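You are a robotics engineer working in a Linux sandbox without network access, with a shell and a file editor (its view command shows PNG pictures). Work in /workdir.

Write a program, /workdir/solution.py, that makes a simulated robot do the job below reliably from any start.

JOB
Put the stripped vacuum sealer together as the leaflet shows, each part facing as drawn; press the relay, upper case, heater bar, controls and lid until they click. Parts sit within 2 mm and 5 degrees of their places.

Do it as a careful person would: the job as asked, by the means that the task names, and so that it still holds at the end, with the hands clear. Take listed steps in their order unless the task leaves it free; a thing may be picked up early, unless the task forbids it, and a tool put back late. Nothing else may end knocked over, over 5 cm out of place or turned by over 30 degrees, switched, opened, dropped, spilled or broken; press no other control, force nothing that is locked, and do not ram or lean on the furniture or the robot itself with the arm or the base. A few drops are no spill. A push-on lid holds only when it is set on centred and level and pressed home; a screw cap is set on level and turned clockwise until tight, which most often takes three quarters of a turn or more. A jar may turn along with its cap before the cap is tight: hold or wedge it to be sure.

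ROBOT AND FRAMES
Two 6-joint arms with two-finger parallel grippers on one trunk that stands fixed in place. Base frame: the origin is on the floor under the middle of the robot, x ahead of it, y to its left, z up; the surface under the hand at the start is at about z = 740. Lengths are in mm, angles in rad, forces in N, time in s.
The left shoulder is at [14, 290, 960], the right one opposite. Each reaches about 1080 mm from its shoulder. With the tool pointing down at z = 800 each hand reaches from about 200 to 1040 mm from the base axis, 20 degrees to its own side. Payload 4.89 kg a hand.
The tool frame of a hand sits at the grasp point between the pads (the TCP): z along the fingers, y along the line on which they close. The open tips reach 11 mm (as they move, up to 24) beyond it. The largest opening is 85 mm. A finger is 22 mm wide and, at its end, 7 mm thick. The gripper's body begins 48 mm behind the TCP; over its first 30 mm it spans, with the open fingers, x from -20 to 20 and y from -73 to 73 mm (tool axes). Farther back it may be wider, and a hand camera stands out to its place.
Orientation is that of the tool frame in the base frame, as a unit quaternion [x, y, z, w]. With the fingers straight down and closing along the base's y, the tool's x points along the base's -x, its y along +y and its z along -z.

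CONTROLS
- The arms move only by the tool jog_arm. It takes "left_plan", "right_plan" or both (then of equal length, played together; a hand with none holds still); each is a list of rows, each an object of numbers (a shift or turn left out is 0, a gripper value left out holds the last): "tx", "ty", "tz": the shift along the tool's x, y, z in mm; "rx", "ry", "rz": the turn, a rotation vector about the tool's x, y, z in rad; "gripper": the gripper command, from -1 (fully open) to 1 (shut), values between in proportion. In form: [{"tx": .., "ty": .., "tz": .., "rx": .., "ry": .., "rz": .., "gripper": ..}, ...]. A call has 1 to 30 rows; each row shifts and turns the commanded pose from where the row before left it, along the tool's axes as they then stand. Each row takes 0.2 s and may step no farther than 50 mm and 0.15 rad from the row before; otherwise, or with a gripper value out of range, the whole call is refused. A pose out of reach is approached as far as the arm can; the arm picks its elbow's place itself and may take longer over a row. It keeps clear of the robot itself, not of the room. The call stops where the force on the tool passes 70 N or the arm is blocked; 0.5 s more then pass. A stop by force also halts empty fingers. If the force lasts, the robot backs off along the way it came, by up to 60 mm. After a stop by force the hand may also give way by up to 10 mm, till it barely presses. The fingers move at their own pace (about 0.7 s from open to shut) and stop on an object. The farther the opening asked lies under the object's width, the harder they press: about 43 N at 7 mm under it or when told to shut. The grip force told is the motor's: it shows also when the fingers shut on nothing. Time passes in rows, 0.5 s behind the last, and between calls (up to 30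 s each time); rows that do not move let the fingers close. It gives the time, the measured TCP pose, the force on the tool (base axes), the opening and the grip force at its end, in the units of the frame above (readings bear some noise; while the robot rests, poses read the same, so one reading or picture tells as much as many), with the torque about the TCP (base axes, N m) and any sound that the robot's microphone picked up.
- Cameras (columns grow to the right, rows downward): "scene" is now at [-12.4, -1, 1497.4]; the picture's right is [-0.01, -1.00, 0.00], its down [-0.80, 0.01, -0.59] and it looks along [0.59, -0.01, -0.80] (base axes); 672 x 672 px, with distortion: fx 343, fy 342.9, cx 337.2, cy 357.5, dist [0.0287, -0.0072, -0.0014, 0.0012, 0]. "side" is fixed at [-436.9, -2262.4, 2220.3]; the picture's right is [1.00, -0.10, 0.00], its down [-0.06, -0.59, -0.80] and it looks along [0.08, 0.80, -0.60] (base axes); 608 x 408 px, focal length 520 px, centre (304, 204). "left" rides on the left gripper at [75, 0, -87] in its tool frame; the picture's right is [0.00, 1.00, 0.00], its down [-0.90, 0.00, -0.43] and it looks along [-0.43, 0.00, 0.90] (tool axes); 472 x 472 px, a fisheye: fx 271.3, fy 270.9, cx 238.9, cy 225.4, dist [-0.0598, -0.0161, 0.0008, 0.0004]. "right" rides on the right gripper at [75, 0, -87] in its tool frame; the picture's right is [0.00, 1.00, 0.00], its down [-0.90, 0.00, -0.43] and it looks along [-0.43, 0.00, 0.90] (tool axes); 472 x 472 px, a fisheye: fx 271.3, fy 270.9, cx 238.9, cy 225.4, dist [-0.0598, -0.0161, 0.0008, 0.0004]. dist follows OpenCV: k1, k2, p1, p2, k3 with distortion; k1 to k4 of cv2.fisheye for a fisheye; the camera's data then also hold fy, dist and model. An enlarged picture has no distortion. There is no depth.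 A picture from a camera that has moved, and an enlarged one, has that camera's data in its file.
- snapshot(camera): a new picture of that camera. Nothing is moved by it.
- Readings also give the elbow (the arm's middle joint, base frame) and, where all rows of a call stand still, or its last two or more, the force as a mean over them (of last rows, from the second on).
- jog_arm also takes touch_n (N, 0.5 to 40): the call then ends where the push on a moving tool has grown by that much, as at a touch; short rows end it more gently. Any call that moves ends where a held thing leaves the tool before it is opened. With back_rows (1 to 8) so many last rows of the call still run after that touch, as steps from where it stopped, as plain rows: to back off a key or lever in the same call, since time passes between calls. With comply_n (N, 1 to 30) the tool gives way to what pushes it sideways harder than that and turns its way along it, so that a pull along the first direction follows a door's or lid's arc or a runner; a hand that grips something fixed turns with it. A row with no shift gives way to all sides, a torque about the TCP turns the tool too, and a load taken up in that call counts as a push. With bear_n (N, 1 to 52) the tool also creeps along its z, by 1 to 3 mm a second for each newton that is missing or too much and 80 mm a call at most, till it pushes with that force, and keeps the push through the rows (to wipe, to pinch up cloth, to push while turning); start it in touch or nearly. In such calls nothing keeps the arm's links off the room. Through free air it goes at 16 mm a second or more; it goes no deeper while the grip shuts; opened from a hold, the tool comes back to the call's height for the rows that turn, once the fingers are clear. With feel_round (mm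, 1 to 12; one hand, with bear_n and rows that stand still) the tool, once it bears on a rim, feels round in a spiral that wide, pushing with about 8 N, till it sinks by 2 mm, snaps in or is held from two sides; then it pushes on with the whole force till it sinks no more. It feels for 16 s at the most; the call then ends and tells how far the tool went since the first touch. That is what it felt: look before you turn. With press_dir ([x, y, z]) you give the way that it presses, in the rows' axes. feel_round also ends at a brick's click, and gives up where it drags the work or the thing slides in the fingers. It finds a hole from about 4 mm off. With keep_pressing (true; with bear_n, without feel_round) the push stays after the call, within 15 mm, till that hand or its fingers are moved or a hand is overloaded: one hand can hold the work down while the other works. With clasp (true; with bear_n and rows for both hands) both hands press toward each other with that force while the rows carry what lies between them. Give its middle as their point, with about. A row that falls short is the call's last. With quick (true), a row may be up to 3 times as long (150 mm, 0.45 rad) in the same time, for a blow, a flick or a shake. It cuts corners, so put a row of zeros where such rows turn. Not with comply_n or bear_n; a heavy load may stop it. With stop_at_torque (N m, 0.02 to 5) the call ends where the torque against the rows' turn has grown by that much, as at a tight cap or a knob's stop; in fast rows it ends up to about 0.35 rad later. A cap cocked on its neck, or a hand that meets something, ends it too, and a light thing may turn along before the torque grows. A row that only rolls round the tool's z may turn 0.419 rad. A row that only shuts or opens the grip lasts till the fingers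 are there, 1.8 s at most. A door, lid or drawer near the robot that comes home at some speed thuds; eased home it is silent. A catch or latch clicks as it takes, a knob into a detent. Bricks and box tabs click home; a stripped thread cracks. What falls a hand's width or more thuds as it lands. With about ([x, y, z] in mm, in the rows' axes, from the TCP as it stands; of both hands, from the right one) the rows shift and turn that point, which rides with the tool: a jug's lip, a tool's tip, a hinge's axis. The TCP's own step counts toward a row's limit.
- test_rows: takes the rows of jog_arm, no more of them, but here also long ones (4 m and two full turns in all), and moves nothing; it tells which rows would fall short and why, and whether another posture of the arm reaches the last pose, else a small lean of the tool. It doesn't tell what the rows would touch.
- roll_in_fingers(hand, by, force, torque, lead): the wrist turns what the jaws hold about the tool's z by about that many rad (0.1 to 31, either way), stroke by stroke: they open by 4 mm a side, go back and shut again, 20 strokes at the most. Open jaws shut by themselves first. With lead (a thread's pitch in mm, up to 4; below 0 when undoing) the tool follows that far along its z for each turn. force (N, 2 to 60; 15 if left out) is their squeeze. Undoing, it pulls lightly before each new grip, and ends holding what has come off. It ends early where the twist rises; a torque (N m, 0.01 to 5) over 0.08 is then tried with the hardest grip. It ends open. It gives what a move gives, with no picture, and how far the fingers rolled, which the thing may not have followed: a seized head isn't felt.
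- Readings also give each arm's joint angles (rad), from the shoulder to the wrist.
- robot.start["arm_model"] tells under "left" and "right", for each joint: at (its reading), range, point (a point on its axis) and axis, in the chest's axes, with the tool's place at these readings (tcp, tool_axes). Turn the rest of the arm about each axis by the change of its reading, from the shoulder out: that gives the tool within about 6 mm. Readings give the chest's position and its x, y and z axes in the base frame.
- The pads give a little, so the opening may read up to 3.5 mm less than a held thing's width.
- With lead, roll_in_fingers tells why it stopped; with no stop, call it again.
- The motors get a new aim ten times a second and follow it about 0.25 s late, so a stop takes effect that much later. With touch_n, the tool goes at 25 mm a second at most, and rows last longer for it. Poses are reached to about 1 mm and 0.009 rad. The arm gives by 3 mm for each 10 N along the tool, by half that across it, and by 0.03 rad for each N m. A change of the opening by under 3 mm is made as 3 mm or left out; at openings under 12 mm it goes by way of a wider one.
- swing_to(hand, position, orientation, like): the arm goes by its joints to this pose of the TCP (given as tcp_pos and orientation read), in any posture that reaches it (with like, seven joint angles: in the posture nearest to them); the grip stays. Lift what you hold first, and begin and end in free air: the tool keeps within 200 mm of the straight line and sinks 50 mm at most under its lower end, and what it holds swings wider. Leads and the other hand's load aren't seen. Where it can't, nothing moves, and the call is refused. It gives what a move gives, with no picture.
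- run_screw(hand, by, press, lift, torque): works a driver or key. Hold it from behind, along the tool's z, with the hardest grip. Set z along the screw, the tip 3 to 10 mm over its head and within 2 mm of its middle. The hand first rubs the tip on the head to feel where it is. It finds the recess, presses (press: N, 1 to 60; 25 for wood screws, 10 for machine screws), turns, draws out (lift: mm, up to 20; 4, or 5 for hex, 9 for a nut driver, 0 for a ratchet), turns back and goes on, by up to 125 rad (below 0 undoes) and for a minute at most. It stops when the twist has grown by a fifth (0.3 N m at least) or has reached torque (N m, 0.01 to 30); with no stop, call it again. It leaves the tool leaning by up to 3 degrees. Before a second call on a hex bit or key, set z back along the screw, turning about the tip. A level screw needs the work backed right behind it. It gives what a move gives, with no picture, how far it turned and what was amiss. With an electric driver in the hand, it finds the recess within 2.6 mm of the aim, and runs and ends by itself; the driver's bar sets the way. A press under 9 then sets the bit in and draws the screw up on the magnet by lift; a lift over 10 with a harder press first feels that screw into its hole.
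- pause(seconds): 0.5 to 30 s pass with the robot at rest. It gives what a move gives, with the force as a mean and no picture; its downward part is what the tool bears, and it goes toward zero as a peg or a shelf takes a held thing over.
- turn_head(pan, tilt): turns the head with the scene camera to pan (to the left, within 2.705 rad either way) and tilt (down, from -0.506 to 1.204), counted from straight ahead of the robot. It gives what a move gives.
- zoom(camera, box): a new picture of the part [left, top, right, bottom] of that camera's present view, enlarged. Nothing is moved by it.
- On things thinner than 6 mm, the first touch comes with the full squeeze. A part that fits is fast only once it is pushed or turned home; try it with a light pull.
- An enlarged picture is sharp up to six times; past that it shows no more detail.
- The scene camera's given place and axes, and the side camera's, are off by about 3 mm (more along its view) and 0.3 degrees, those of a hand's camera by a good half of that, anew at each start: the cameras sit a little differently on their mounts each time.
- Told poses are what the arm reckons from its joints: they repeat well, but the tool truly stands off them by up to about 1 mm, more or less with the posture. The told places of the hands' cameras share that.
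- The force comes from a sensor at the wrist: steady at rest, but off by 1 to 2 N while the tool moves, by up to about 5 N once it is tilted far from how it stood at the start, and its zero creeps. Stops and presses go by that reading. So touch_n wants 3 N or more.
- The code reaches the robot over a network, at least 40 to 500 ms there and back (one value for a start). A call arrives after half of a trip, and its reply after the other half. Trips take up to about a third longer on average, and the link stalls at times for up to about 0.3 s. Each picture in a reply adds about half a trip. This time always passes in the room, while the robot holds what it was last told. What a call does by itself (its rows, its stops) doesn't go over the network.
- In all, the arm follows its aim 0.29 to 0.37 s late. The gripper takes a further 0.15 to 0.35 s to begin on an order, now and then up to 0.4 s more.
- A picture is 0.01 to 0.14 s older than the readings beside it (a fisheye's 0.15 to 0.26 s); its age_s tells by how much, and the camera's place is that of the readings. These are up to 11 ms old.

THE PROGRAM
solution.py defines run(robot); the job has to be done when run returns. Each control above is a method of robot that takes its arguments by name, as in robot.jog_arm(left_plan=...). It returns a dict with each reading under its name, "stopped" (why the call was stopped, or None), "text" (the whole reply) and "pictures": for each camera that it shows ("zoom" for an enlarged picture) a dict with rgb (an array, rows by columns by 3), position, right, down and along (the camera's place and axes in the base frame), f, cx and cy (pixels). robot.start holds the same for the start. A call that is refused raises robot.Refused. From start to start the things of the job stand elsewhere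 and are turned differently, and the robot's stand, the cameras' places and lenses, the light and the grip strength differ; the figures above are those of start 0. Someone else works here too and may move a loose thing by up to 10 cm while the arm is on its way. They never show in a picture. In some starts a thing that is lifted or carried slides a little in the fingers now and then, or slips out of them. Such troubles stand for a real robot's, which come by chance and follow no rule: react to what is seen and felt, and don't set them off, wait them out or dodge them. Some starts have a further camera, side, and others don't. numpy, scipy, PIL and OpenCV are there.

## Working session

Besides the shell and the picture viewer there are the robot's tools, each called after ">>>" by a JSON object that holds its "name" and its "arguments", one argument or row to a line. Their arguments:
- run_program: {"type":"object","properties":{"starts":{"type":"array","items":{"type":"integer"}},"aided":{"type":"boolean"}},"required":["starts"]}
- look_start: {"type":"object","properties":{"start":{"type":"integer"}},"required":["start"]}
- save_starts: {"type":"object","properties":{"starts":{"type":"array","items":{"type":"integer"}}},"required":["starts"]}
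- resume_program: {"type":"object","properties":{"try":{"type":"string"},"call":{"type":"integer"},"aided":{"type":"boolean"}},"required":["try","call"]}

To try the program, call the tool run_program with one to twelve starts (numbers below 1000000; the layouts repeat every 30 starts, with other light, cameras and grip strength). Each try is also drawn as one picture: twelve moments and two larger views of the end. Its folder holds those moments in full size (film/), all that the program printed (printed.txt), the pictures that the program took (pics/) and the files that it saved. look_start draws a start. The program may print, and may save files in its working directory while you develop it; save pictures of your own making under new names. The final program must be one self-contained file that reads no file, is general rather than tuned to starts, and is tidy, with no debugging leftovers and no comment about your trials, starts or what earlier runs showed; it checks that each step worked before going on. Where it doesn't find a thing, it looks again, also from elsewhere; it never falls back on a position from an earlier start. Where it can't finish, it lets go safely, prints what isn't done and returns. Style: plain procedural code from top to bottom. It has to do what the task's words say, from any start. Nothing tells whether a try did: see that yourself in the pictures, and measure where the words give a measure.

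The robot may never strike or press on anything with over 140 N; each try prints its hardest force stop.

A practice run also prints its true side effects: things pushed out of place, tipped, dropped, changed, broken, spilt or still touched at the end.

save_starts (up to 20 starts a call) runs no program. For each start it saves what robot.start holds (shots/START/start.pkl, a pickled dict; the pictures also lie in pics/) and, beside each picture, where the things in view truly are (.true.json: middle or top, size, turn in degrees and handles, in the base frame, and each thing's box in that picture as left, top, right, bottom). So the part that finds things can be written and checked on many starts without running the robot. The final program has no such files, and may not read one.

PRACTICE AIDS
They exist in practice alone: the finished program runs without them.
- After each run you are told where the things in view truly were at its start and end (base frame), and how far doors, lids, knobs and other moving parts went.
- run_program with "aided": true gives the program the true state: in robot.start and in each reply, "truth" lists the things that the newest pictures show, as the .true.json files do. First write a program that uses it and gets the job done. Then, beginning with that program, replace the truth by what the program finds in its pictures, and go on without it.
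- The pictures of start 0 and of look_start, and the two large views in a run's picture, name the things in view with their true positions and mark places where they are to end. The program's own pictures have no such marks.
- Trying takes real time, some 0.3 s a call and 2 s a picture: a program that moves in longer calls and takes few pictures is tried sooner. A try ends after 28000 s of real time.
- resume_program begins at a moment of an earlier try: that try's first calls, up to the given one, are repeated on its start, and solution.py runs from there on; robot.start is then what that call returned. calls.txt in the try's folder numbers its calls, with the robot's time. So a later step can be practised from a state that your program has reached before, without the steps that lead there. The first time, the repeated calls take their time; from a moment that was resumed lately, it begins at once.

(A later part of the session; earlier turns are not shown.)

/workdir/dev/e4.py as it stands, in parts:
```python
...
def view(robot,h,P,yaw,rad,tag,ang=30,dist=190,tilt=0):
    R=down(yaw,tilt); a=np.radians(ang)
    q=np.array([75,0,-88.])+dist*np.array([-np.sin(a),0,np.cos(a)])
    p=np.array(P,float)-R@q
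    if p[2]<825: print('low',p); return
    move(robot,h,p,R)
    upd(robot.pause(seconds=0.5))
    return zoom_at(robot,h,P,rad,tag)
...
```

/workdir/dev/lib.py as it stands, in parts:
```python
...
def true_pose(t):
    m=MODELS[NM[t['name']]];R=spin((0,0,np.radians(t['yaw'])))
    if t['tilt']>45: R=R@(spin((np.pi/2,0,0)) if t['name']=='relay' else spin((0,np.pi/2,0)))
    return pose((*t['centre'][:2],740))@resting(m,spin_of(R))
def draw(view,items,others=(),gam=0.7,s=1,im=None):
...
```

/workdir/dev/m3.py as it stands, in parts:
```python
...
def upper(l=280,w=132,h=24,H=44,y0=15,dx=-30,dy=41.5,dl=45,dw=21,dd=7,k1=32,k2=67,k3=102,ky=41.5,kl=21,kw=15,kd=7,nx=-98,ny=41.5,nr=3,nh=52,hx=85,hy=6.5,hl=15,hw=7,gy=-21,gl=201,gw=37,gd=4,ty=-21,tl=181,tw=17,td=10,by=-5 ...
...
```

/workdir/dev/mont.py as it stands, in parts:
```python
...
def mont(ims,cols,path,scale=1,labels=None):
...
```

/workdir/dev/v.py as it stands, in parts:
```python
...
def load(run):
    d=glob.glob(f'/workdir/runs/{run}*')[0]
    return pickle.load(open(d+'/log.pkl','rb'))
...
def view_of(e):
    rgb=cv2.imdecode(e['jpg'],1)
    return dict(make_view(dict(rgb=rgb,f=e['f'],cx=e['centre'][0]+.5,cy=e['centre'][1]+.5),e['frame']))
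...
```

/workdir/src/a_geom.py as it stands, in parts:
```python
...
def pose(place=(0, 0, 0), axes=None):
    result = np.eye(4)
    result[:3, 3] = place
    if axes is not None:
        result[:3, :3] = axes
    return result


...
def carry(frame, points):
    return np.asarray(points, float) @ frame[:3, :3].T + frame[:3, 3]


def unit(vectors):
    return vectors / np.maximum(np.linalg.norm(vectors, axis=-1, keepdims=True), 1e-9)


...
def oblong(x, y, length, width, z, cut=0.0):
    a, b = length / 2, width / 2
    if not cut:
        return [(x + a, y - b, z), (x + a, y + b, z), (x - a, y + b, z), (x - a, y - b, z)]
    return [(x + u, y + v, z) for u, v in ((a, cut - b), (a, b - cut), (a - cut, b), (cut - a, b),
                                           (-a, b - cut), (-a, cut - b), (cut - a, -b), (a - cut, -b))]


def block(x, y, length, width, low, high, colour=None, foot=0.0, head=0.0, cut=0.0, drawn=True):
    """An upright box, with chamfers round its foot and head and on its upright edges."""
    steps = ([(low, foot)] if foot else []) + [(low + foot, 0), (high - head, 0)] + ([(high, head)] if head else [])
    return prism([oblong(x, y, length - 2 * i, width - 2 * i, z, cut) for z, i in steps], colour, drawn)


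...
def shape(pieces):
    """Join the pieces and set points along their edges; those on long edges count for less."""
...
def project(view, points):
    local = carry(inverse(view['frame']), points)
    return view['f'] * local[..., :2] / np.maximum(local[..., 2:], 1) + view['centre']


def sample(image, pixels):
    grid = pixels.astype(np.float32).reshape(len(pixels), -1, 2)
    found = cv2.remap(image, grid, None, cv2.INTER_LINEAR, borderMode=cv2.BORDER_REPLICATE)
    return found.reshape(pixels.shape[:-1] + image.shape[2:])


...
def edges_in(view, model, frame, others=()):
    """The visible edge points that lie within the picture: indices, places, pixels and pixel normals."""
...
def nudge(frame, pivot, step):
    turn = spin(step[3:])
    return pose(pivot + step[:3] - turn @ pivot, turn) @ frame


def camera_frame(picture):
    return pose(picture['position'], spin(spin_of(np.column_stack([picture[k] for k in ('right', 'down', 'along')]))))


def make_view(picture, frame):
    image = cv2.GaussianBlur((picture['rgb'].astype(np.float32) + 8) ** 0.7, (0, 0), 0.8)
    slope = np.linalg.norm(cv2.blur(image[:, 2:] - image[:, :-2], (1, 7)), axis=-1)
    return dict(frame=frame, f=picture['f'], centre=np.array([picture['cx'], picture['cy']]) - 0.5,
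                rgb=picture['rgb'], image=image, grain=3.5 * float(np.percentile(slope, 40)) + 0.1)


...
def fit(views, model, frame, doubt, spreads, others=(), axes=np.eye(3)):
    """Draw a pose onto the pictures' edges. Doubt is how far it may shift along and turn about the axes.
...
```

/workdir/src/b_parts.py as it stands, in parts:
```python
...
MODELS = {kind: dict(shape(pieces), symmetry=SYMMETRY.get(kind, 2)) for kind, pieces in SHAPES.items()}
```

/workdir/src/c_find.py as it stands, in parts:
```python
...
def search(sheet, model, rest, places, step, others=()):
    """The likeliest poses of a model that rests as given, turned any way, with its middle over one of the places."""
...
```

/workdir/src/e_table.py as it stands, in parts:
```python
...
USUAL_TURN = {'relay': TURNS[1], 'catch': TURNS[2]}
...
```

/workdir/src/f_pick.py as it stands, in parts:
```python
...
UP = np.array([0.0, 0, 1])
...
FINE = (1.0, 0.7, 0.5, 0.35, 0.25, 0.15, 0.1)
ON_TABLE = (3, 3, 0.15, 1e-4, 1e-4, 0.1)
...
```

>>> {"name": "run_program", "arguments": {
  "starts": [0,1]
}}

```text
start 0: the program ran to its end; ended at 684 s after 362 calls; force stops 0; side effects: none; picture: runs/011_start0/film.png
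truly, at the start (base frame, mm): lower case middle [542.0, -50.0, 754.0], turned -173.0 degrees; transformer middle [463.0, -365.0, 759.0], turned -179.0 degrees; small pump middle [618.0, -453.0, 757.0], turned -41.0 degrees; air valve middle [508.0, -288.0, 757.0], turned -26.0 degrees; air filter middle [579.0, -276.0, 750.0], turned 5.0 degrees; air pipe middle [823.0, -459.0, 748.0], turned 33.0 degrees; control board middle [760.0, -324.0, 748.0], turned -89.0 degrees; drip tray middle [644.0, 440.0, 747.0], turned 27.0 degrees; oblong gasket middle [779.0, 247.0, 746.0], turned 173.0 degrees; relay middle [700.0, -324.0, 747.0], turned 82.0 degrees; upper case middle [796.0, -44.0, 766.0], turned -89.0 degrees; heater bar middle [632.0, 316.0, 746.0], turned -6.0 degrees; lid catch middle [665.0, -286.0, 746.0], turned 93.0 degrees; lid catch middle [745.0, -414.0, 746.0], turned 51.0 degrees; green key top middle [894.0, -340.0, 747.0], turned 78.0 degrees; orange key top middle [886.0, -403.0, 747.0], turned 154.0 degrees
truly, at the end (base frame, mm): lower case middle [542.0, -50.0, 754.0], turned -173.0 degrees; transformer middle [639.0, -78.0, 765.0], turned -173.0 degrees; small pump middle [547.0, -89.0, 763.0], turned -173.0 degrees; air valve middle [458.0, -101.0, 763.0], turned 8.0 degrees; air filter middle [440.0, -38.0, 756.0], turned 8.0 degrees; air pipe middle [488.0, -97.0, 781.0], turned 7.0 degrees; control board middle [590.0, -18.0, 759.0], turned 7.0 degrees; drip tray middle [540.0, -30.0, 781.0], turned 7.0 degrees; oblong gasket middle [778.0, 244.0, 746.0], turned 174.0 degrees; relay middle [491.0, -31.0, 756.0], turned 7.0 degrees; upper case middle [542.0, -50.0, 786.0], turned -173.0 degrees; heater bar middle [535.0, 5.0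, 780.0], turned 7.0 degrees; lid catch middle [665.0, -286.0, 746.0], turned 93.0 degrees; lid catch middle [745.0, -414.0, 746.0], turned 51.0 degrees; green key top middle [894.0, -340.0, 747.0], turned 78.0 degrees; orange key top middle [886.0, -403.0, 747.0], turned 154.0 degrees
the tray did not go into its seat; trying again
the fingers missed the gasket; trying again
the fingers missed the gasket; trying again
the fingers missed the gasket; trying again
the fingers missed the gasket; trying again
the fingers missed the gasket; trying again
the fingers missed the gasket; trying again
the fingers missed the gasket; trying again
the fingers missed the gasket; trying again
the fingers missed the gasket; trying again
the fingers missed the gasket; trying again
the fingers missed the gasket; trying again
the fingers missed the gasket; trying again
Not fitted: gasket, knob, catch, catch, blue key, orange key, green key, display, lid

start 1: the program ran to its end; ended at 709 s after 364 calls; force stops 0; side effects: none; picture: runs/011_start1/film.png
truly, at the start (base frame, mm): lower case middle [504.0, -18.0, 754.0], turned -92.0 degrees; transformer middle [432.0, -207.0, 759.0], turned -115.0 degrees; small pump middle [426.0, -388.0, 757.0], turned 178.0 degrees; air valve middle [372.0, -332.0, 757.0], turned -40.0 degrees; air filter middle [723.0, -206.0, 750.0], turned -150.0 degrees; air pipe middle [747.0, -418.0, 748.0], turned 94.0 degrees; control board middle [796.0, -282.0, 748.0], turned -2.0 degrees; drip tray middle [617.0, 370.0, 747.0], turned -21.0 degrees; oblong gasket middle [625.0, 282.0, 746.0], turned -1.0 degrees; relay middle [671.0, -326.0, 747.0], turned 110.0 degrees; upper case middle [693.0, -15.0, 766.0],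 turned -90.0 degrees; heater bar middle [526.0, 462.0, 746.0], turned 171.0 degrees; lid catch middle [592.0, -292.0, 746.0], turned 82.0 degrees; lid catch middle [357.0, -152.0, 746.0], turned 173.0 degrees; green key top middle [599.0, -165.0, 747.0], turned 79.0 degrees; orange key top middle [524.0, -331.0, 747.0], turned 157.0 degrees
truly, at the end (base frame, mm): lower case middle [505.0, -17.0, 754.0], turned -92.0 degrees; transformer middle [547.0, 75.0, 765.0], turned -92.0 degrees; small pump middle [545.0, -19.0, 763.0], turned -92.0 degrees; air valve middle [542.0, -108.0, 763.0], turned -92.0 degrees; air filter middle [476.0, -117.0, 756.0], turned -141.0 degrees; air pipe middle [543.0, -79.0, 781.0], turned 88.0 degrees; control board middle [481.0, 35.0, 759.0], turned 88.0 degrees; drip tray middle [484.0, -17.0, 781.0], turned -92.0 degrees; oblong gasket middle [625.0, 280.0, 746.0], turned 1.0 degrees; relay middle [478.0, -64.0, 756.0], turned 88.0 degrees; upper case middle [505.0, -17.0, 786.0], turned -92.0 degrees; heater bar middle [450.0, -16.0, 780.0], turned 88.0 degrees; lid catch middle [592.0, -292.0, 746.0], turned 82.0 degrees; lid catch middle [357.0, -152.0, 746.0], turned 173.0 degrees; green key top middle [599.0, -165.0, 747.0], turned 79.0 degrees; orange key top middle [524.0, -331.0, 747.0], turned 157.0 degrees
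the right hand was stopped on its way; trying again
the fingers missed the gasket; trying again
the fingers missed the gasket; trying again
the fingers missed the gasket; trying again
the fingers missed the gasket; trying again
the fingers missed the gasket; trying again
the fingers missed the gasket; trying again
the fingers missed the gasket; trying again
the fingers missed the gasket; trying again
the fingers missed the gasket; trying again
the fingers missed the gasket; trying again
the fingers missed the gasket; trying again
the fingers missed the gasket; trying again
Not fitted: gasket, knob, catch, catch, blue key, orange key, green key, display, lid
```

```bash
cd /workdir; cat > dev/s.py <<'E'
import sys,glob,re
for d in sorted(glob.glob(f'/workdir/runs/{sys.argv[1]}*')):
    print('#',d.split('/')[-1]);out=''
    for l in open(d+'/log.txt'):
        l=l.rstrip()
        if l.startswith('=='): out+='\n'+re.sub(r' \(call (\d+).*',r'@\1:',l[3:])
        elif 'HITCH' in l: out+=' !'+l[7:60]+'!'
        elif l.startswith('  held'): out+=' T'
        elif l.startswith('  plan') and (float(l.split()[1])>15 or 'seat' not in l): w=l.split();out+=' P%s%s%.0f'%(w[2][0],w[-1][0],float(w[1]))
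        elif 'sightings' in l: out+=' s'+'/'.join(re.findall(r"'0\.(\d+)'",l)[:1])
        elif ' best ' in l: w=l.split();out+=' '+w[2][0]+re.search(r'm(\d\.\d+)',l)[1][2:]
        elif 'to go' in l: out+=' >'+l.split()[2]
        elif 'heard' in l: out+=' '+re.search(r'heard: ([^|]*)',l)[1].strip().upper()
        elif 'feel_round' in l: out+=' FEEL'
        elif l.startswith('  inspect'): w=re.findall(r'-?\d+\.\d*',l);out+=' [z%.1f r%.1f,%.1f]'%tuple(float(w[k]) for k in(3,4,5))
        elif l.startswith(' survey'): out+=' SURVEY'+''.join(' no '+x for x in re.findall(r'([a-z ]+) None',l))
        elif l.startswith('end') or 'Error' in l: out+='\n'+l
    print(out)
E
python3 dev/s.py 011
```

```text
# 011_start0
 c85 c91 SURVEY
valve@18: s43 l58 s57 l71 t55 T >11.4 >-0.2 i80 [z0.4 r0.1,0.7]
pump@39: s42 l65 t67 T >11.2 >0.1 i72 [z0.3 r0.3,0.1]
transformer@55: s40 l61 t60 T >11.4 >-0.3 i62 [z0.4 r0.1,-0.2]
pipe@71: s68 l87 t72 T >12.6 >0.0 i85 [z0.2 r0.0,0.0]
filter@87: s34 l79 t60 T >10.8 >-0.1 i89 [z0.0 r-0.1,-0.4]
relay@103: Prt3 s72 l85 Prt0 t63 T s80 l91 t61 T >11.5 >1.2 SNAP >-0.1 i85 [z-0.0 r0.4,-0.0]
board@131: s50 l83 t83 T >12.5 >0.1 i82 [z-0.1 r-0.5,-0.2]
upper case@147: s60 l81 t82 T >12.5 >2.5 SNAP >1.0 i87 [z0.7 r0.5,0.1]
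tray@169: s86 l86 t78 T >15.2 >4.3 >1.9 >13.6 >2.4 >2.3 >13.3 >2.3 >2.1 >13.5 >2.1 >2.0 !the tray did not go into its seat! s71 l82 t83 T >14.5 >0.9 >0.7 i84 [z0.1 r0.8,-0.6]
heater@233: s60 l96 t93 T >12.9 >1.7 SNAP >0.1 i91 [z0.4 r0.6,0.1]
gasket@254: s48 l73 !the fingers missed the gasket! Pls33 s50 l65 Pls33 !the fingers missed the gasket! Plf44 s56 l67 Plf44 !the fingers missed the gasket! Plf44 s54 l72 Plf44 !the fingers missed the gasket! Pls63 s50 l66 Pls63 !the fingers missed the gasket! Plf74 s54 l64 Plf74 !the fingers missed the gasket! Plf74 s54 l71 Plf74 !the fingers missed the gasket! Pls93 s54 l71 Pls93 !the fingers missed the gasket! Plf104 s54 l66 Plf104 !the fingers missed the gasket! Plf104 s54 l73 Plf104 !the fingers missed the gasket! Pls123 s45 l72 Pls123 !the fingers missed the gasket! Plf134 s49 l65 Plf134 !the fingers missed the gasket!
end 370 s real, 362 calls, 133 views
# 011_start1
 c91 c92 SURVEY
valve@18: s43 l49 s64 l75 t55 T >10.4 >5.7 >10.8 >6.2 FEEL >0.1 i36 [z4.8 r-0.7,-0.4]
pump@44: s48 l62 t65 T >9.9 >0.5 i65 [z-0.1 r-0.2,0.7]
transformer@60: s32 l58 t49 T >11.5 >0.0 i58 [z0.3 r-0.6,-0.4]
pipe@76: s69 l81 t72 T >12.3 >0.4 i81 [z1.0 r-0.1,-0.0]
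filter@93: s61 l79 t51 T >11.1 >-0.3 i82 [z0.1 r0.2,-0.6]
relay@109: Prt0 s68 l82 Prt0 t63 T s65 l75 t50 T >11.7 >5.4 >11.2 >5.0 FEEL >-0.3 >-2.1 i86 [z-0.7 r1.1,-0.1] i87 [z-0.4 r1.0,-0.2]
board@149: s49 l71 !the right hand was stopped on its way! s47 l74 t69 T >12.4 >0.1 i81 [z0.2 r0.5,0.1]
upper case@173: s67 l77 t79 T >14.2 >1.9 SNAP >0.0 i79 [z1.0 r0.5,0.2]
tray@195: s83 l76 t74 T r78 >12.4 >0.0 i85 [z2.5 r-0.1,0.8]
heater@216: Pls29 s66 l95 Pls41 t89 T >13.2 >4.0 >0.0 i86 [z2.2 r-0.2,-0.1] SNAP i78 [z5.5 r-0.3,-2.6]
gasket@244: s43 l72 !the fingers missed the gasket! Pls33 s60 l70 Pls33 !the fingers missed the gasket! Prs41 s53 l62 Prs40 !the fingers missed the gasket! Prs42 s48 l69 Prs37 !the fingers missed the gasket! Plf44 s58 l67 Plf44 !the fingers missed the gasket! Plf44 s55 l70 Plf44 !the fingers missed the gasket! Prf52 s40 l66 Prf52 !the fingers missed the gasket! Prf54 s48 l66 Prf54 !the fingers missed the gasket! Pls63 s60 l70 Pls63 !the fingers missed the gasket! Prs68 s49 l60 Prs67 !the fingers missed the gasket! Prs69 s47 l65 Prs66 !the fingers missed the gasket! Plf74 s59 l68 Plf74 !the fingers missed the gasket!
end 374 s real, 364 calls, 126 views
```

```bash
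cd /workdir; L=runs/011_start1/log.txt; sed -n '/^== gasket/,$p' $L | head -11 | tail -5| cut -c1-150; sed -n '/^== valve/,/^== pump/p' $L | tail -n +6 | grep -v plan| cut -c1-260; sed -n '/^== relay/,/^== board/p' $L | grep -A12 "to go 11.7" | cut -c1-260; head -4 $L | cut -c1-200; python3 dev/v.py 011_start1 | cut -c1-500
```

```text
  plan 3.4 left 36 50 seat
   #249 t467 l n5  -> [624.9 282.3 808.8] y-0.6 t0.2 F[0.9, 0.2, 0.1] w49.5/0 
   #250 t470 l n10 {'touch_n': 8} -> [626.3 282.2 769.2] y-0.6 t0.2 F[0.6, -0.1, -0.3] w49.5/0 
   #251 t472 l n1  -> [626.2 282.2 769.3] y-0.6 t0.2 F[0.7, 0.0, -0.2] w30.8/19 
   #252 t474 l n1  -> [626.2 282.2 769.3] y-0.6 t0.2 F[0.8, -0.2, 0.2] w50.0/0 
  located lower case [504.6 -18.1 739.0 | -0.0 0.0 -90.5] [504.6  -18.09 752.97]
   #24 t58 r n12  -> [ 374.4 -332.5  834.4] y49.0 t-0.1 F[0.6, 0.5, -0.5] w70.5/0 
     sightings v8 ['0.64', '0.24', '0.23', '0.21', '0.19', '0.15']
     best v9 locate valve m0.75 d[-0.1 0.0 0.1 | -0.0 0.0 -0.0] 74
  located valve [372.6 -331.6 740.2 | 0.0 -0.0 139.4] [ 372.65 -331.62  757.71]
   #27 t61 r n4  -> [ 371.9 -332.7  819.4] y49.5 t-0.1 F[0.4, 0.6, -0.6] w36.5/0 
   #28 t64 r n11 {'touch_n': 8} -> [ 373.3 -331.9  779.9] y49.5 t-0.1 F[-0.3, 0.7, -1.0] w36.5/0 
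   #29 t66 r n1  -> [ 373.3 -331.9  779.9] y49.5 t-0.1 F[-0.3, 0.3, -0.8] w22.0/33 
     best v10 take valve m0.55 d[-0.0 -0.0 0.0 | 0.0 0.0 -0.2] 54
   #31 t69 r n11  -> [ 544.  -107.8  829.7] y-0.5 t-0.0 F[-0.8, -0.2, -1.5] w22.0/33 
     fit v11 refit_case built m0.42 d[-0.3 1.1 0.1 | -0.0 0.0 -0.4]
   #33 t73 r n14 {'touch_n': 6} -> [ 542.6 -107.8  796.2] y-0.5 t-0.0 F[0.7, -0.1, -0.7] w22.0/33 
     fit v12 refit_load valve m0.58 d[-0.0 -0.0 -0.0 | 0.0 -0.0 -0.0]
     fit v12 refit_case built m0.28 d[0.9 0.2 -0.0 | 0.0 0.0 -0.4]
   #35 t75 r n1  -> [ 543.5 -108.   796.1] y-1.0 t-0.0 F[0.6, -0.2, -0.6] w22.0/33 
      to go 10.4 off [0.36 0.04]
   #36 t77 r n22 {'touch_n': 10} -> [ 543.2 -107.5  791.4] y-1.0 t0.1 F[-0.9, 0.1, 0.4] w22.0/34 TOUCH 10 
      to go 5.7 off [-0.13 -0.35]
   #37 t79 r n4  -> [ 544.1 -107.8  796.6] y-1.0 t-0.0 F[-0.4, 0.6, -1.1] w22.0/34 
     fit v13 refit_load valve m0.57 d[-0.0 -0.0 -0.0 | 0.0 -0.0 -0.0]
     fit v13 refit_case built m0.36 d[1.1 -0.2 -0.0 | 0.0 0.0 -0.1]
   #39 t80 r n1  -> [ 544.1 -107.8  796.5] y-1.0 t-0.0 F[0.3, 0.7, -1.0] w22.0/33 
      to go 10.8 off [-0.06 -0.28]
   #40 t83 r n23 {'touch_n': 10} -> [ 543.7 -107.3  791.9] y-1.0 t0.1 F[-1.7, 0.2, 0.2] w22.0/34 TOUCH 10 
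      to go 6.2 off [-0.55 -0.77]
   #41 t88 r n3 {'bear_n': 12, 'feel_round': 3} -> [ 541.8 -108.2  785.8] y-1.7 t-0.1 F[-0.2, 0.6, 1.0] w22.0/34 the right tool went since the first touch: [-1.6, -0.5, -5.6] | stopped in row 3 (right hand): it sank and bears again, or is held from two sides; 
      to go 0.1 off [ 0.47 -2.49]
   #42 t89 r n1  -> [ 541.8 -108.2  785.8] y-1.7 t-0.1 F[-0.3, 0.5, -0.2] w30.0/0 
   #43 t90 r n3  -> [ 542.1 -108.5  820.7] y-1.7 t-0.1 F[0.1, 0.0, -0.7] w30.0/0 
     fit v14 refit_case built m0.36 d[0.3 -0.1 -0.0 | 0.0 0.0 -0.2]
     best v14 inspect valve m0.36 d[0.0 -0.1 4.8 | 0.4 -0.7 -0.0] 35 36 31
  inspect 0.36 [-0.01 -0.22  4.78] [-0.69 -0.43 -0.01]
== pump (call 44, 89 s real)
      to go 11.7 off [-0.39  0.26]
   #134 t255 r n24 {'touch_n': 10} -> [478.7 -64.8 784.6] y-1.7 t0.2 F[-0.1, 0.9, -0.7] w20.0/36 TOUCH 12 
      to go 5.4 off [-0.08  0.07]
   #135 t257 r n4  -> [478.6 -64.6 790.4] y-1.7 t0.2 F[0.0, 0.5, -1.5] w20.0/35 
     fit v47 refit_load relay m0.51 d[0.1 -0.0 0.0 | 0.0 -0.0 -0.0]
     fit v47 refit_case built m0.71 d[-0.1 0.2 -0.0 | 0.0 -0.0 0.2]
   #137 t258 r n1  -> [478.6 -64.6 790.4] y-1.7 t0.2 F[0.0, 0.3, -1.3] w20.0/35 
      to go 11.2 off [-0.21 -0.09]
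   #138 t261 r n23 {'touch_n': 10} -> [478.8 -64.6 784.2] y-1.7 t0.2 F[0.7, 0.2, -0.8] w20.0/36 TOUCH 11 
      to go 5.0 off [-0.22  0.11]
   #139 t265 r n3 {'bear_n': 12, 'feel_round': 3} -> [478.5 -64.4 778.9] y-1.5 t0.2 F[-1.0, -0.5, 0.4] w20.0/35 the right tool went since the first touch: [-0.1, 0.2, -5.3] | stopped in row 3 (right hand): it sank and bears again, or is held from two sides; th
      to go -0.3 off [-0.27 -0.19]
   #140 t269 r n24 {'touch_n': 34} -> [478.8 -64.5 777.1] y-1.5 t0.2 F[-0.6, 1.1, 0.9] w20.0/35 TOUCH 16 
   #2 t4 l n10  -> [ 469.7  329.9 1219.6] y-0.0 t0.0 F[0.0, 0.1, -0.6] w70.5/0 
     best v0 calibrate hand m0.91 d[-0.4 1.8 -1.6 | -0.0 0.1 0.0] 35 90 38 62 33 35 20 35 29
 calibrate left True [76.1 -0.1 -87.2 | -25.6 0.1 90.1] [0.03 0.04]
   #6 t9 r n8  -> [ 469.4 -330.2 1220.6] y-0.0 t0.0 F[-0.3, -0.1, -0.8] w70.5/0 
0:calibrate: 1:calibrate: 2:calibrate: 3:calibrate: 4:survey: 5:locate:valve 6:locate:valve 7:locate:valve 8:locate:valve 9:locate:valve 10:take:valve 11:bring_over:valve 12:line_up:valve 13:line_up:valve 14:inspect:valve 15:locate:pump 16:locate:pump 17:take:pump 18:bring_over:pump 19:line_up:pump 20:inspect:pump 21:locate:transformer 22:locate:transformer 23:take:transformer 24:bring_over:transformer 25:line_up:transformer 26:inspect:transformer 27:locate:pipe 28:locate:pipe 29:take:pipe 30:br
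```

```bash
cd /workdir; sed -n '/^== relay/,/^== board/p' runs/011_start1/log.txt | grep -E "best|sight" | cut -c1-150; python3 dev/v.py 011_start1 | tr ' ' '\n' | grep -E "relay" | tr '\n' ' '; python3 dev/v.py 011_start1 40r,40,41r,43r,43,44r,46r,49r 4 1
```

```text
     sightings v39 ['0.68', '0.56', '0.52', '0.44', '0.35', '0.22']
     best v40 locate relay m0.82 d[-0.2 -0.1 0.1 | -0.0 0.0 -0.0] 82 63
     best v41 take relay m0.63 d[-0.1 -0.3 -0.0 | 0.0 0.1 -0.7] 63
     sightings v42 ['0.65', '0.33', '0.26', '0.21']
     best v43 locate relay m0.75 d[-0.1 -0.0 -0.1 | 0.0 -0.0 0.0] 74 54
     best v44 take relay m0.50 d[-0.5 0.1 -0.1 | -0.0 0.0 -0.3] 50
     best v48 inspect relay m0.86 d[-0.1 0.3 -0.7 | -0.2 -1.1 0.0] 86 54 47
     best v49 inspect relay m0.87 d[-0.1 0.3 -0.4 | -0.2 -1.0 -0.1] 86 58 46
39:locate:relay 40:locate:relay 41:take:relay 42:locate:relay 43:locate:relay 44:take:relay 45:bring_over:relay 46:line_up:relay 47:line_up:relay 48:inspect:relay 49:inspect:relay 
```

View /workdir/pics/m.png

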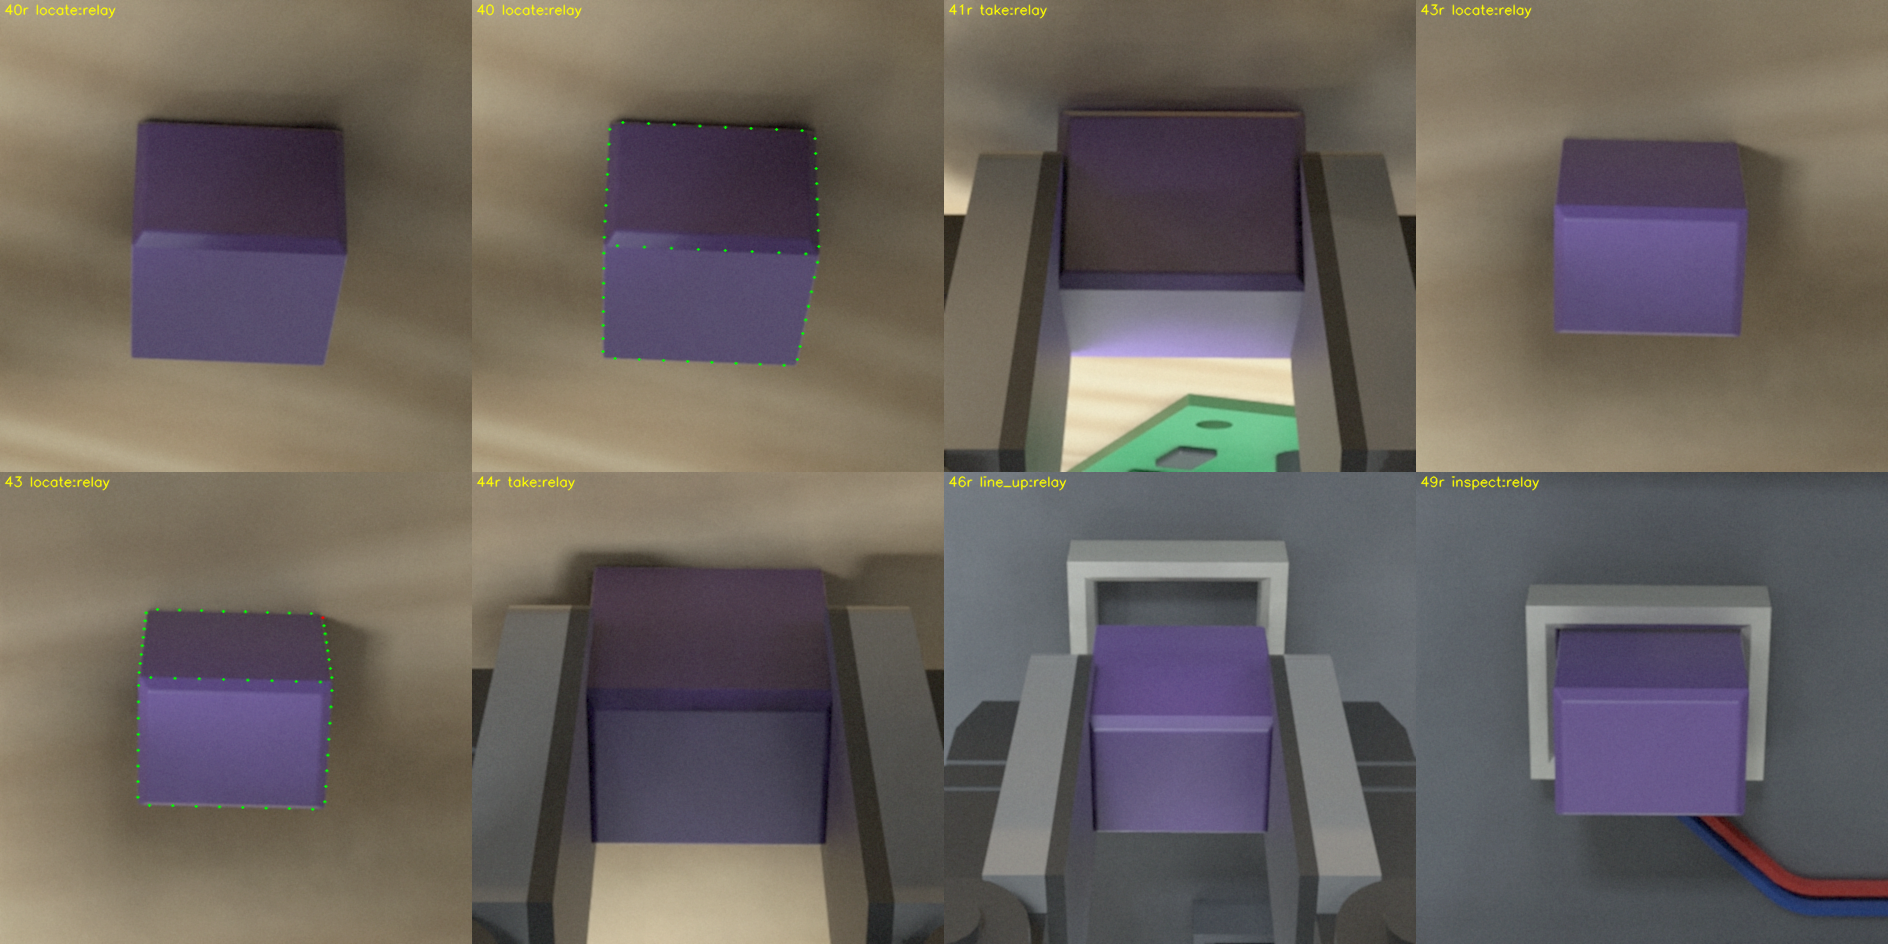

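```bash
cd /workdir; L=runs/011_start1/log.txt; sed -n '/^== board/,/^== upper/p' $L | grep -E "located|TOUCH|plan|HITCH" | head -8 | cut -c1-150; cat > dev/d3.py <<'E'
from v import *
def bevel(view, model, frame):
    ring = np.array(oblong(0, 0, *model['size'][:2] - 2.4, model['size'][2]))
    insets = np.arange(-0.7, 1.75, 0.1)
    marks = []
    for start, end in zip(ring, np.roll(ring, -1, 0)):
        points = start + np.linspace(0.12, 0.88, 60)[:, None, None] * (end - start) + insets[:, None] * np.cross(UP, unit(end - start))
        profile = sample(view['image'], project(view, carry(frame, points))).mean(0)
        slope = np.linalg.norm(profile[3:] - profile[:-3], axis=1)
        marks.append((slope[1:11].max()/profile.mean()*100,np.median(slope[12:])/profile.mean()*100,slope[1:11].argmax()))
    return marks
def test(v,k,F,lab,oth=()):
    m=MODELS[k]
    for flip in (0,1):
        G=F@nudge(np.eye(4),m['middle'],np.r_[0,0,0,2*flip*np.array(USUAL_TURN[k])])
        ray=unit(v['frame'][:3,3]-carry(G,m['middle']))
        if ray@G[:3,2]<0.1: continue
        G,q=fit([v],m,G,ON_TABLE,FINE,oth)
        print(lab,flip,'cos%.2f m%.2f'%(ray@G[:3,2],q),' '.join('%.1f/%.1f@%d'%x for x in bevel(v,m,G)))
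        ims.append(draw(v,[])[60:412,60:412]);labs.append(lab)
ims=[];labs=[]
for r in ('010','011_start0','011_start1'):
    for e in load(r)['views']:
        f=[x for x in e['fits'] if x[0] in USUAL_TURN and x[4] in('locate','take','<genexpr>')]
        if f and e['tag'].split(':')[0] in('locate','take'):
            f=max(f,key=lambda x:x[3]);test(view_of(e),f[0],f[2],r+' %d'%e['id'])
L=pickle.load(open('runs/005_start0/log.pkl','rb'))
T=[true_pose(t) for t in json.load(open('shots/0/pics/000_scene.true.json'))['things'] if t['name']=='lid catch']
for i,p in enumerate(L):
    if p['tag'].startswith('catch'):
        v=make_view(p,camera_frame(p));F=T[p['tag']=='catchB']
        F=fit([v],MODELS['catch'],F,ON_TABLE,(2,1.5)+FINE)[0]
        test(v,'catch',F,'005 %d'%i)
mont(ims,7,'pics/m.png',.75,labs)
E
python3 dev/d3.py
```

```text
  plan 4.8 right 24 38 seat
  located board [796.1 -281.6 740.1 | -0.0 -0.0 178.1] [ 796.09 -281.56  748.07]
  plan 4.9 right 24 38 seat
   #155 t295 r n2 {'touch_n': 8} -> [ 795.9 -281.3  773.9] y88.2 t0.0 F[-0.2, 0.6, 1.1] w37.5/0 TOUCH 2 (
 HITCH the right hand was stopped on its way
  plan 5.5 right 24 38 seat
  located board [795.6 -282.3 740.1 | -0.0 -0.0 178.2] [ 795.58 -282.29  748.13]
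  plan 5.5 right 24 38 seat
010 38 0 cos0.26 m0.86 2.0/0.6@6 3.0/0.9@0 1.3/0.7@0 2.1/0.2@0
010 39 0 cos0.34 m0.57 20.5/1.1@2 13.6/0.3@1 4.7/1.2@5 0.4/0.4@3
010 41 0 cos0.91 m0.91 0.4/0.3@8 0.7/0.6@4 0.6/0.5@7 0.9/1.1@3
010 42 0 cos0.83 m0.63 4.8/2.2@0 4.4/2.1@4 7.0/4.0@3 0.7/0.7@6
011_start0 39 0 cos0.26 m0.85 2.5/1.3@2 3.0/0.5@0 2.2/1.2@0 2.0/0.2@0
011_start0 40 0 cos0.33 m0.55 24.0/1.2@3 11.5/0.6@0 4.5/1.3@2 0.4/0.3@9
011_start0 42 0 cos0.91 m0.91 0.7/0.4@1 1.0/0.5@4 0.6/0.3@7 1.1/1.1@1
011_start0 43 0 cos0.83 m0.54 1.8/2.3@1 4.5/2.5@5 8.3/5.7@0 0.7/0.9@1
011_start1 40 0 cos0.79 m0.83 7.5/0.8@3 15.8/3.9@9 6.4/0.5@0 2.0/0.3@0
011_start1 41 0 cos0.94 m0.56 62.1/2.8@3 28.0/0.5@5 48.0/0.7@2 11.8/1.2@0
011_start1 43 0 cos0.90 m0.75 4.3/0.3@2 3.3/1.2@0 14.9/0.3@2 19.9/1.0@6
011_start1 44 0 cos0.82 m0.50 68.8/3.3@3 1.0/0.6@3 51.8/2.5@3 7.8/10.6@9
005 7 0 cos0.47 m0.57 1.9/0.4@2 19.9/0.6@0 10.7/7.4@7 3.9/2.4@8
005 9 0 cos0.60 m0.75 4.7/0.5@2 15.0/0.5@0 11.1/6.1@5 9.0/0.8@0
005 16 0 cos0.39 m0.48 1.3/0.5@0 6.9/6.5@7 8.2/7.1@9 4.0/0.6@0
005 31 1 cos0.46 m0.65 7.6/0.6@0 1.7/0.6@8 4.7/1.0@0 3.8/0.7@0
005 33 1 cos0.60 m0.68 11.2/0.2@0 1.8/1.2@0 8.3/0.4@0 1.6/0.6@0
005 40 1 cos0.37 m0.62 4.4/0.5@0 2.5/0.6@0 8.0/0.8@0 1.5/0.6@0
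```

View /workdir/pics/m.png

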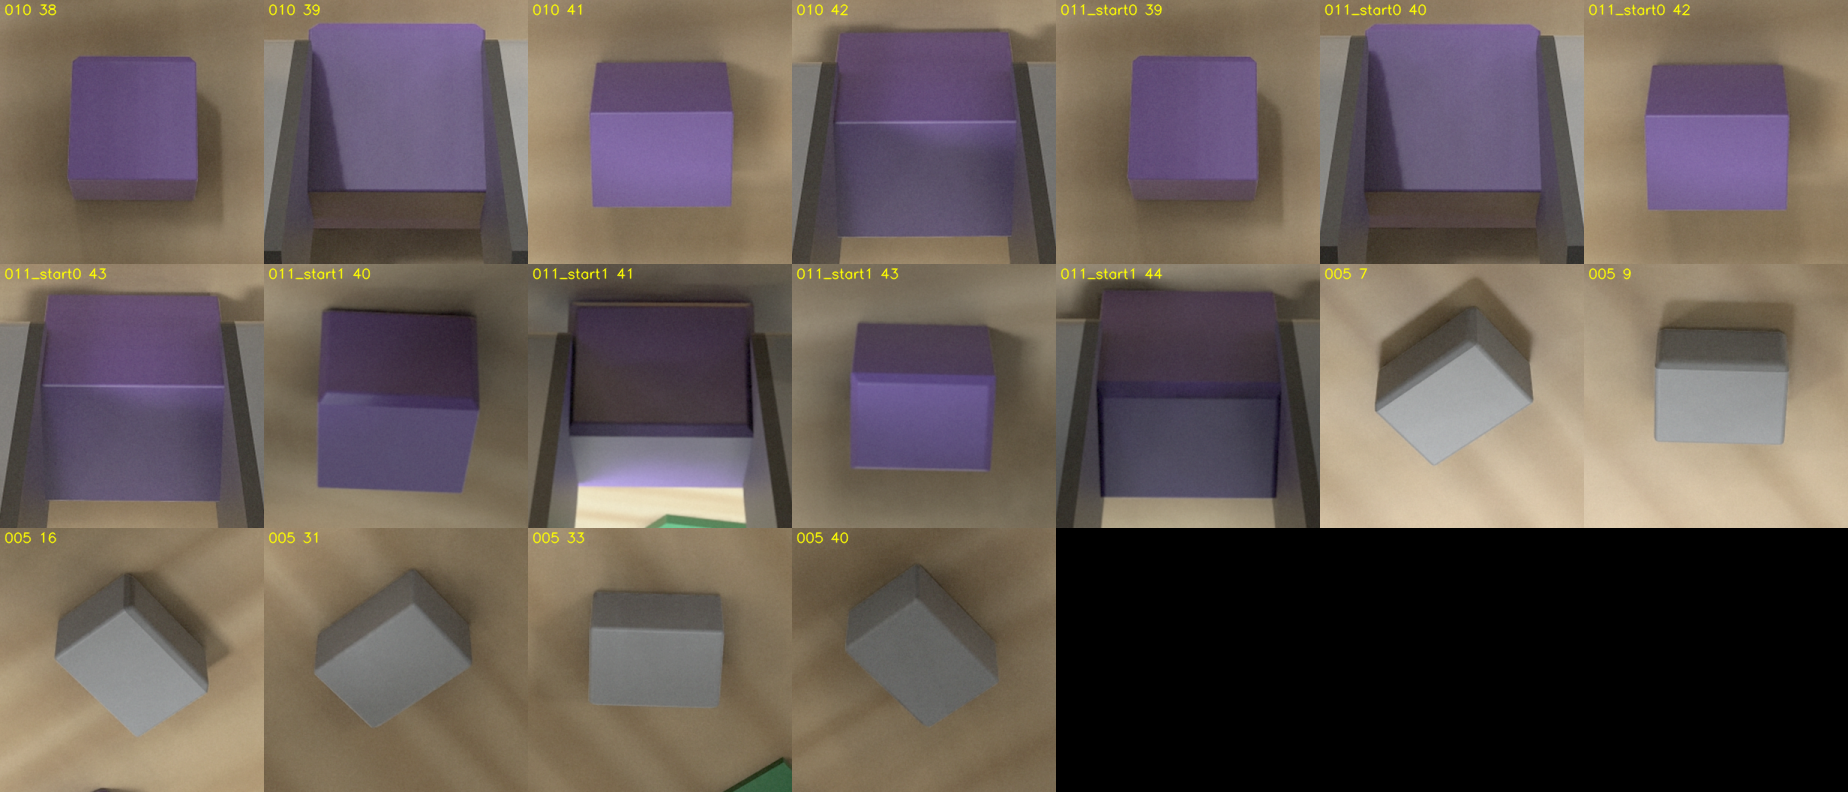

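```bash
cd /workdir; cat > dev/d4.py <<'E'
from v import *
L=pickle.load(open('runs/005_start0/log.pkl','rb'))
ims=[]
for i in (7,9,14,16,31,33,38,40):
    im=L[i]['rgb'][110:360,110:360].astype(float);g=im.mean(2);lo,hi=np.percentile(g,(1,99.5))
    ims.append(cv2.resize(np.clip((im-lo*.9)/(hi*1.05-lo*.9)*255,0,255).astype('u1'),None,fx=1.8,fy=1.8,interpolation=cv2.INTER_CUBIC))
mont(ims,4,'pics/m.png',1,(7,9,14,16,31,33,38,40))
E
python3 dev/d4.py
```

```text
(no output)
```

View /workdir/pics/m.png

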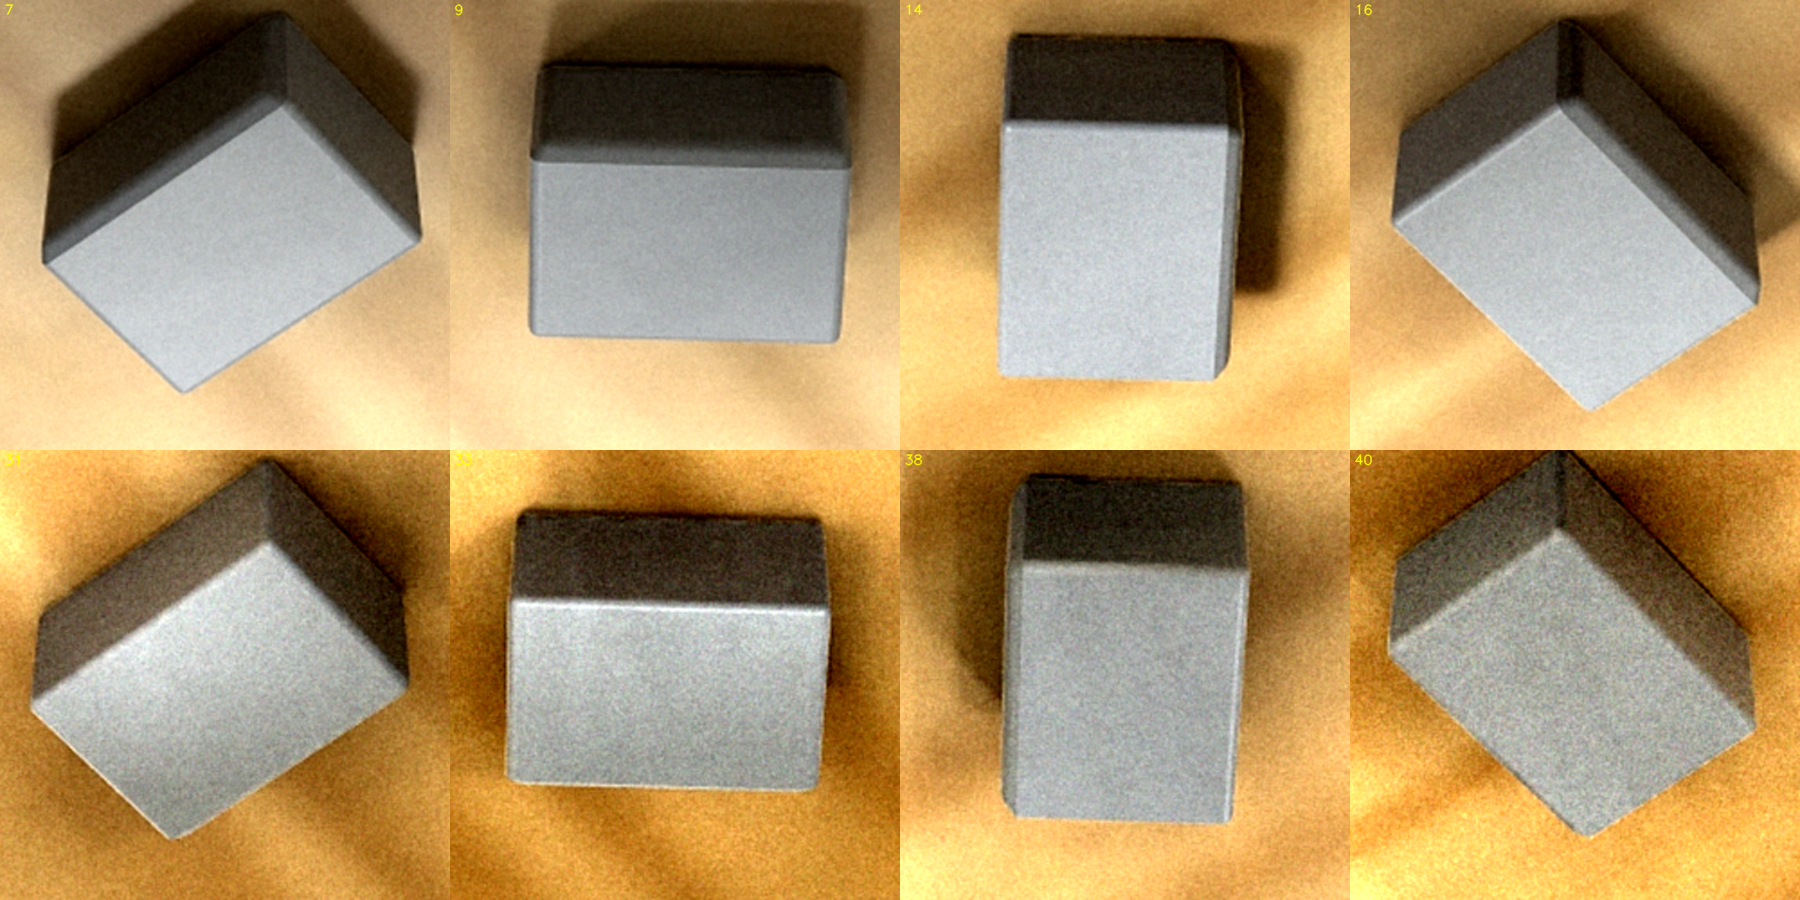

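```bash
cd /workdir; cat > dev/d5.py <<'E'
from v import *
M={'catch':dict(shape([block(0,0,12,24,0,18,'grey',1.2,0.5,0.5)]),symmetry=2),'relay':dict(shape([block(0,0,20,15,0,20,'purple',1.2,0.25,0.25)]),symmetry=2)}
def crispness(view, model, frame):
    """How well whole edges of a model are borne out, faint ones too."""
    seen, _, pixels, normals = edges_in(view, model, frame)
    total = weight = 0
    for index in np.unique(model['index'][seen]):
        ends = carry(frame, model['edges'][index, :6].reshape(2, 3))
        a,b=project(view,ends);n=np.linalg.norm(b-a)
        if n<4: continue
        line=a+np.linspace(.1,.9,int(n)+1)[:,None]*(b-a)
        nn=unit(b-a)[::-1]*(1,-1)
        prof=sample(view['image'],line[:,None]+np.arange(-6,7)[:,None]*nn).mean(0)
        sl=np.linalg.norm(prof[2:]-prof[:-2],axis=1)
        peak=(sl[1:-1]>=sl[:-2])&(sl[1:-1]>sl[2:]);h=sl[1:-1]
        g=view['grain']*np.sqrt(7/n+0.03)
        c=(peak*h**2/(h**2+g**2)*np.exp(-.5*(np.arange(-4,5)/1.6)**2)).max()
        total+=c*n**.5;weight+=n**.5
    return total/weight
def test(v,k,F,lab):
    m=M[k];out=[]
    for flip in (0,1):
        G=F@nudge(np.eye(4),m['middle'],np.r_[0,0,0,2*flip*np.array(USUAL_TURN[k])])
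        S=[pose(d)@G for d in [(0,0,0),(.6,0,0),(-.6,0,0),(0,.6,0),(0,-.6,0)]]
        R=[fit([v],m,s,(3,3,.6,1e-4,1e-4,.1),FINE[2:]) for s in S]
        out.append((max(q for G,q in R),max(crispness(v,m,G) for G,q in R)))
    ray=unit(v['frame'][:3,3]-carry(F,m['middle']))
    print(lab,k,'cos%.2f'%(ray@F[:3,2]),'merit %.2f %.2f  crisp %.2f %.2f'%(out[0][0],out[1][0],out[0][1],out[1][1]),' d %.2f %.2f'%(out[0][0]-out[1][0],out[0][1]-out[1][1]))
for r in ('010','011_start0','011_start1'):
    for e in load(r)['views']:
        f=[x for x in e['fits'] if x[0] in USUAL_TURN and x[4] in('locate','take','<genexpr>')]
        if f and e['tag'].split(':')[0] in('locate',):
            f=max(f,key=lambda x:x[3]);test(view_of(e),f[0],f[2],r+' %d'%e['id'])
L=pickle.load(open('runs/005_start0/log.pkl','rb'))
T=[true_pose(t) for t in json.load(open('shots/0/pics/000_scene.true.json'))['things'] if t['name'] in('lid catch','relay')]
for i,p in enumerate(L):
    if p['tag'] in('relay','catchA','catchB'):
        v=make_view(p,camera_frame(p));F=T[('relay','catchA','catchB').index(p['tag'])]
        F=fit([v],MODELS[p['tag'][:5]],F,ON_TABLE,(2,1.5)+FINE)[0]
        test(v,p['tag'][:5],F,'005 %d'%i)
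E
python3 dev/d5.py
```

```text
010 38 relay cos0.26 merit 0.66 0.46  crisp 0.80 0.61  d 0.20 0.20
010 41 relay cos0.91 merit 0.68 0.56  crisp 0.86 0.66  d 0.12 0.20
011_start0 39 relay cos0.26 merit 0.66 0.44  crisp 0.82 0.66  d 0.22 0.16
011_start0 42 relay cos0.91 merit 0.71 0.57  crisp 0.86 0.72  d 0.15 0.14
011_start1 40 relay cos0.79 merit 0.62 0.62  crisp 0.84 0.80  d 0.00 0.03
011_start1 43 relay cos0.90 merit 0.63 0.65  crisp 0.73 0.78  d -0.02 -0.05
005 7 catch cos0.47 merit 0.68 0.81  crisp 0.80 0.93  d -0.12 -0.12
005 8 relay cos0.29 merit 0.73 0.59  crisp 0.83 0.67  d 0.14 0.16
005 9 catch cos0.60 merit 0.73 0.76  crisp 0.86 0.89  d -0.03 -0.03
005 14 catch cos-0.01 merit 0.63 0.68  crisp 0.71 0.78  d -0.04 -0.07
005 15 relay cos-0.53 merit 0.73 0.61  crisp 0.86 0.77  d 0.12 0.10
005 16 catch cos0.39 merit 0.57 0.70  crisp 0.70 0.82  d -0.13 -0.12
005 31 catch cos-0.46 merit 0.60 0.62  crisp 0.69 0.69  d -0.02 0.00
005 32 relay cos-0.30 merit 0.78 0.49  crisp 0.91 0.60  d 0.29 0.32
005 33 catch cos-0.60 merit 0.51 0.48  crisp 0.63 0.73  d 0.03 -0.10
005 38 catch cos0.03 merit 0.58 0.66  crisp 0.72 0.83  d -0.08 -0.11
005 39 relay cos0.53 merit 0.71 0.58  crisp 0.82 0.72  d 0.13 0.10
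005 40 catch cos-0.38 merit 0.55 0.65  crisp 0.73 0.81  d -0.10 -0.08
```

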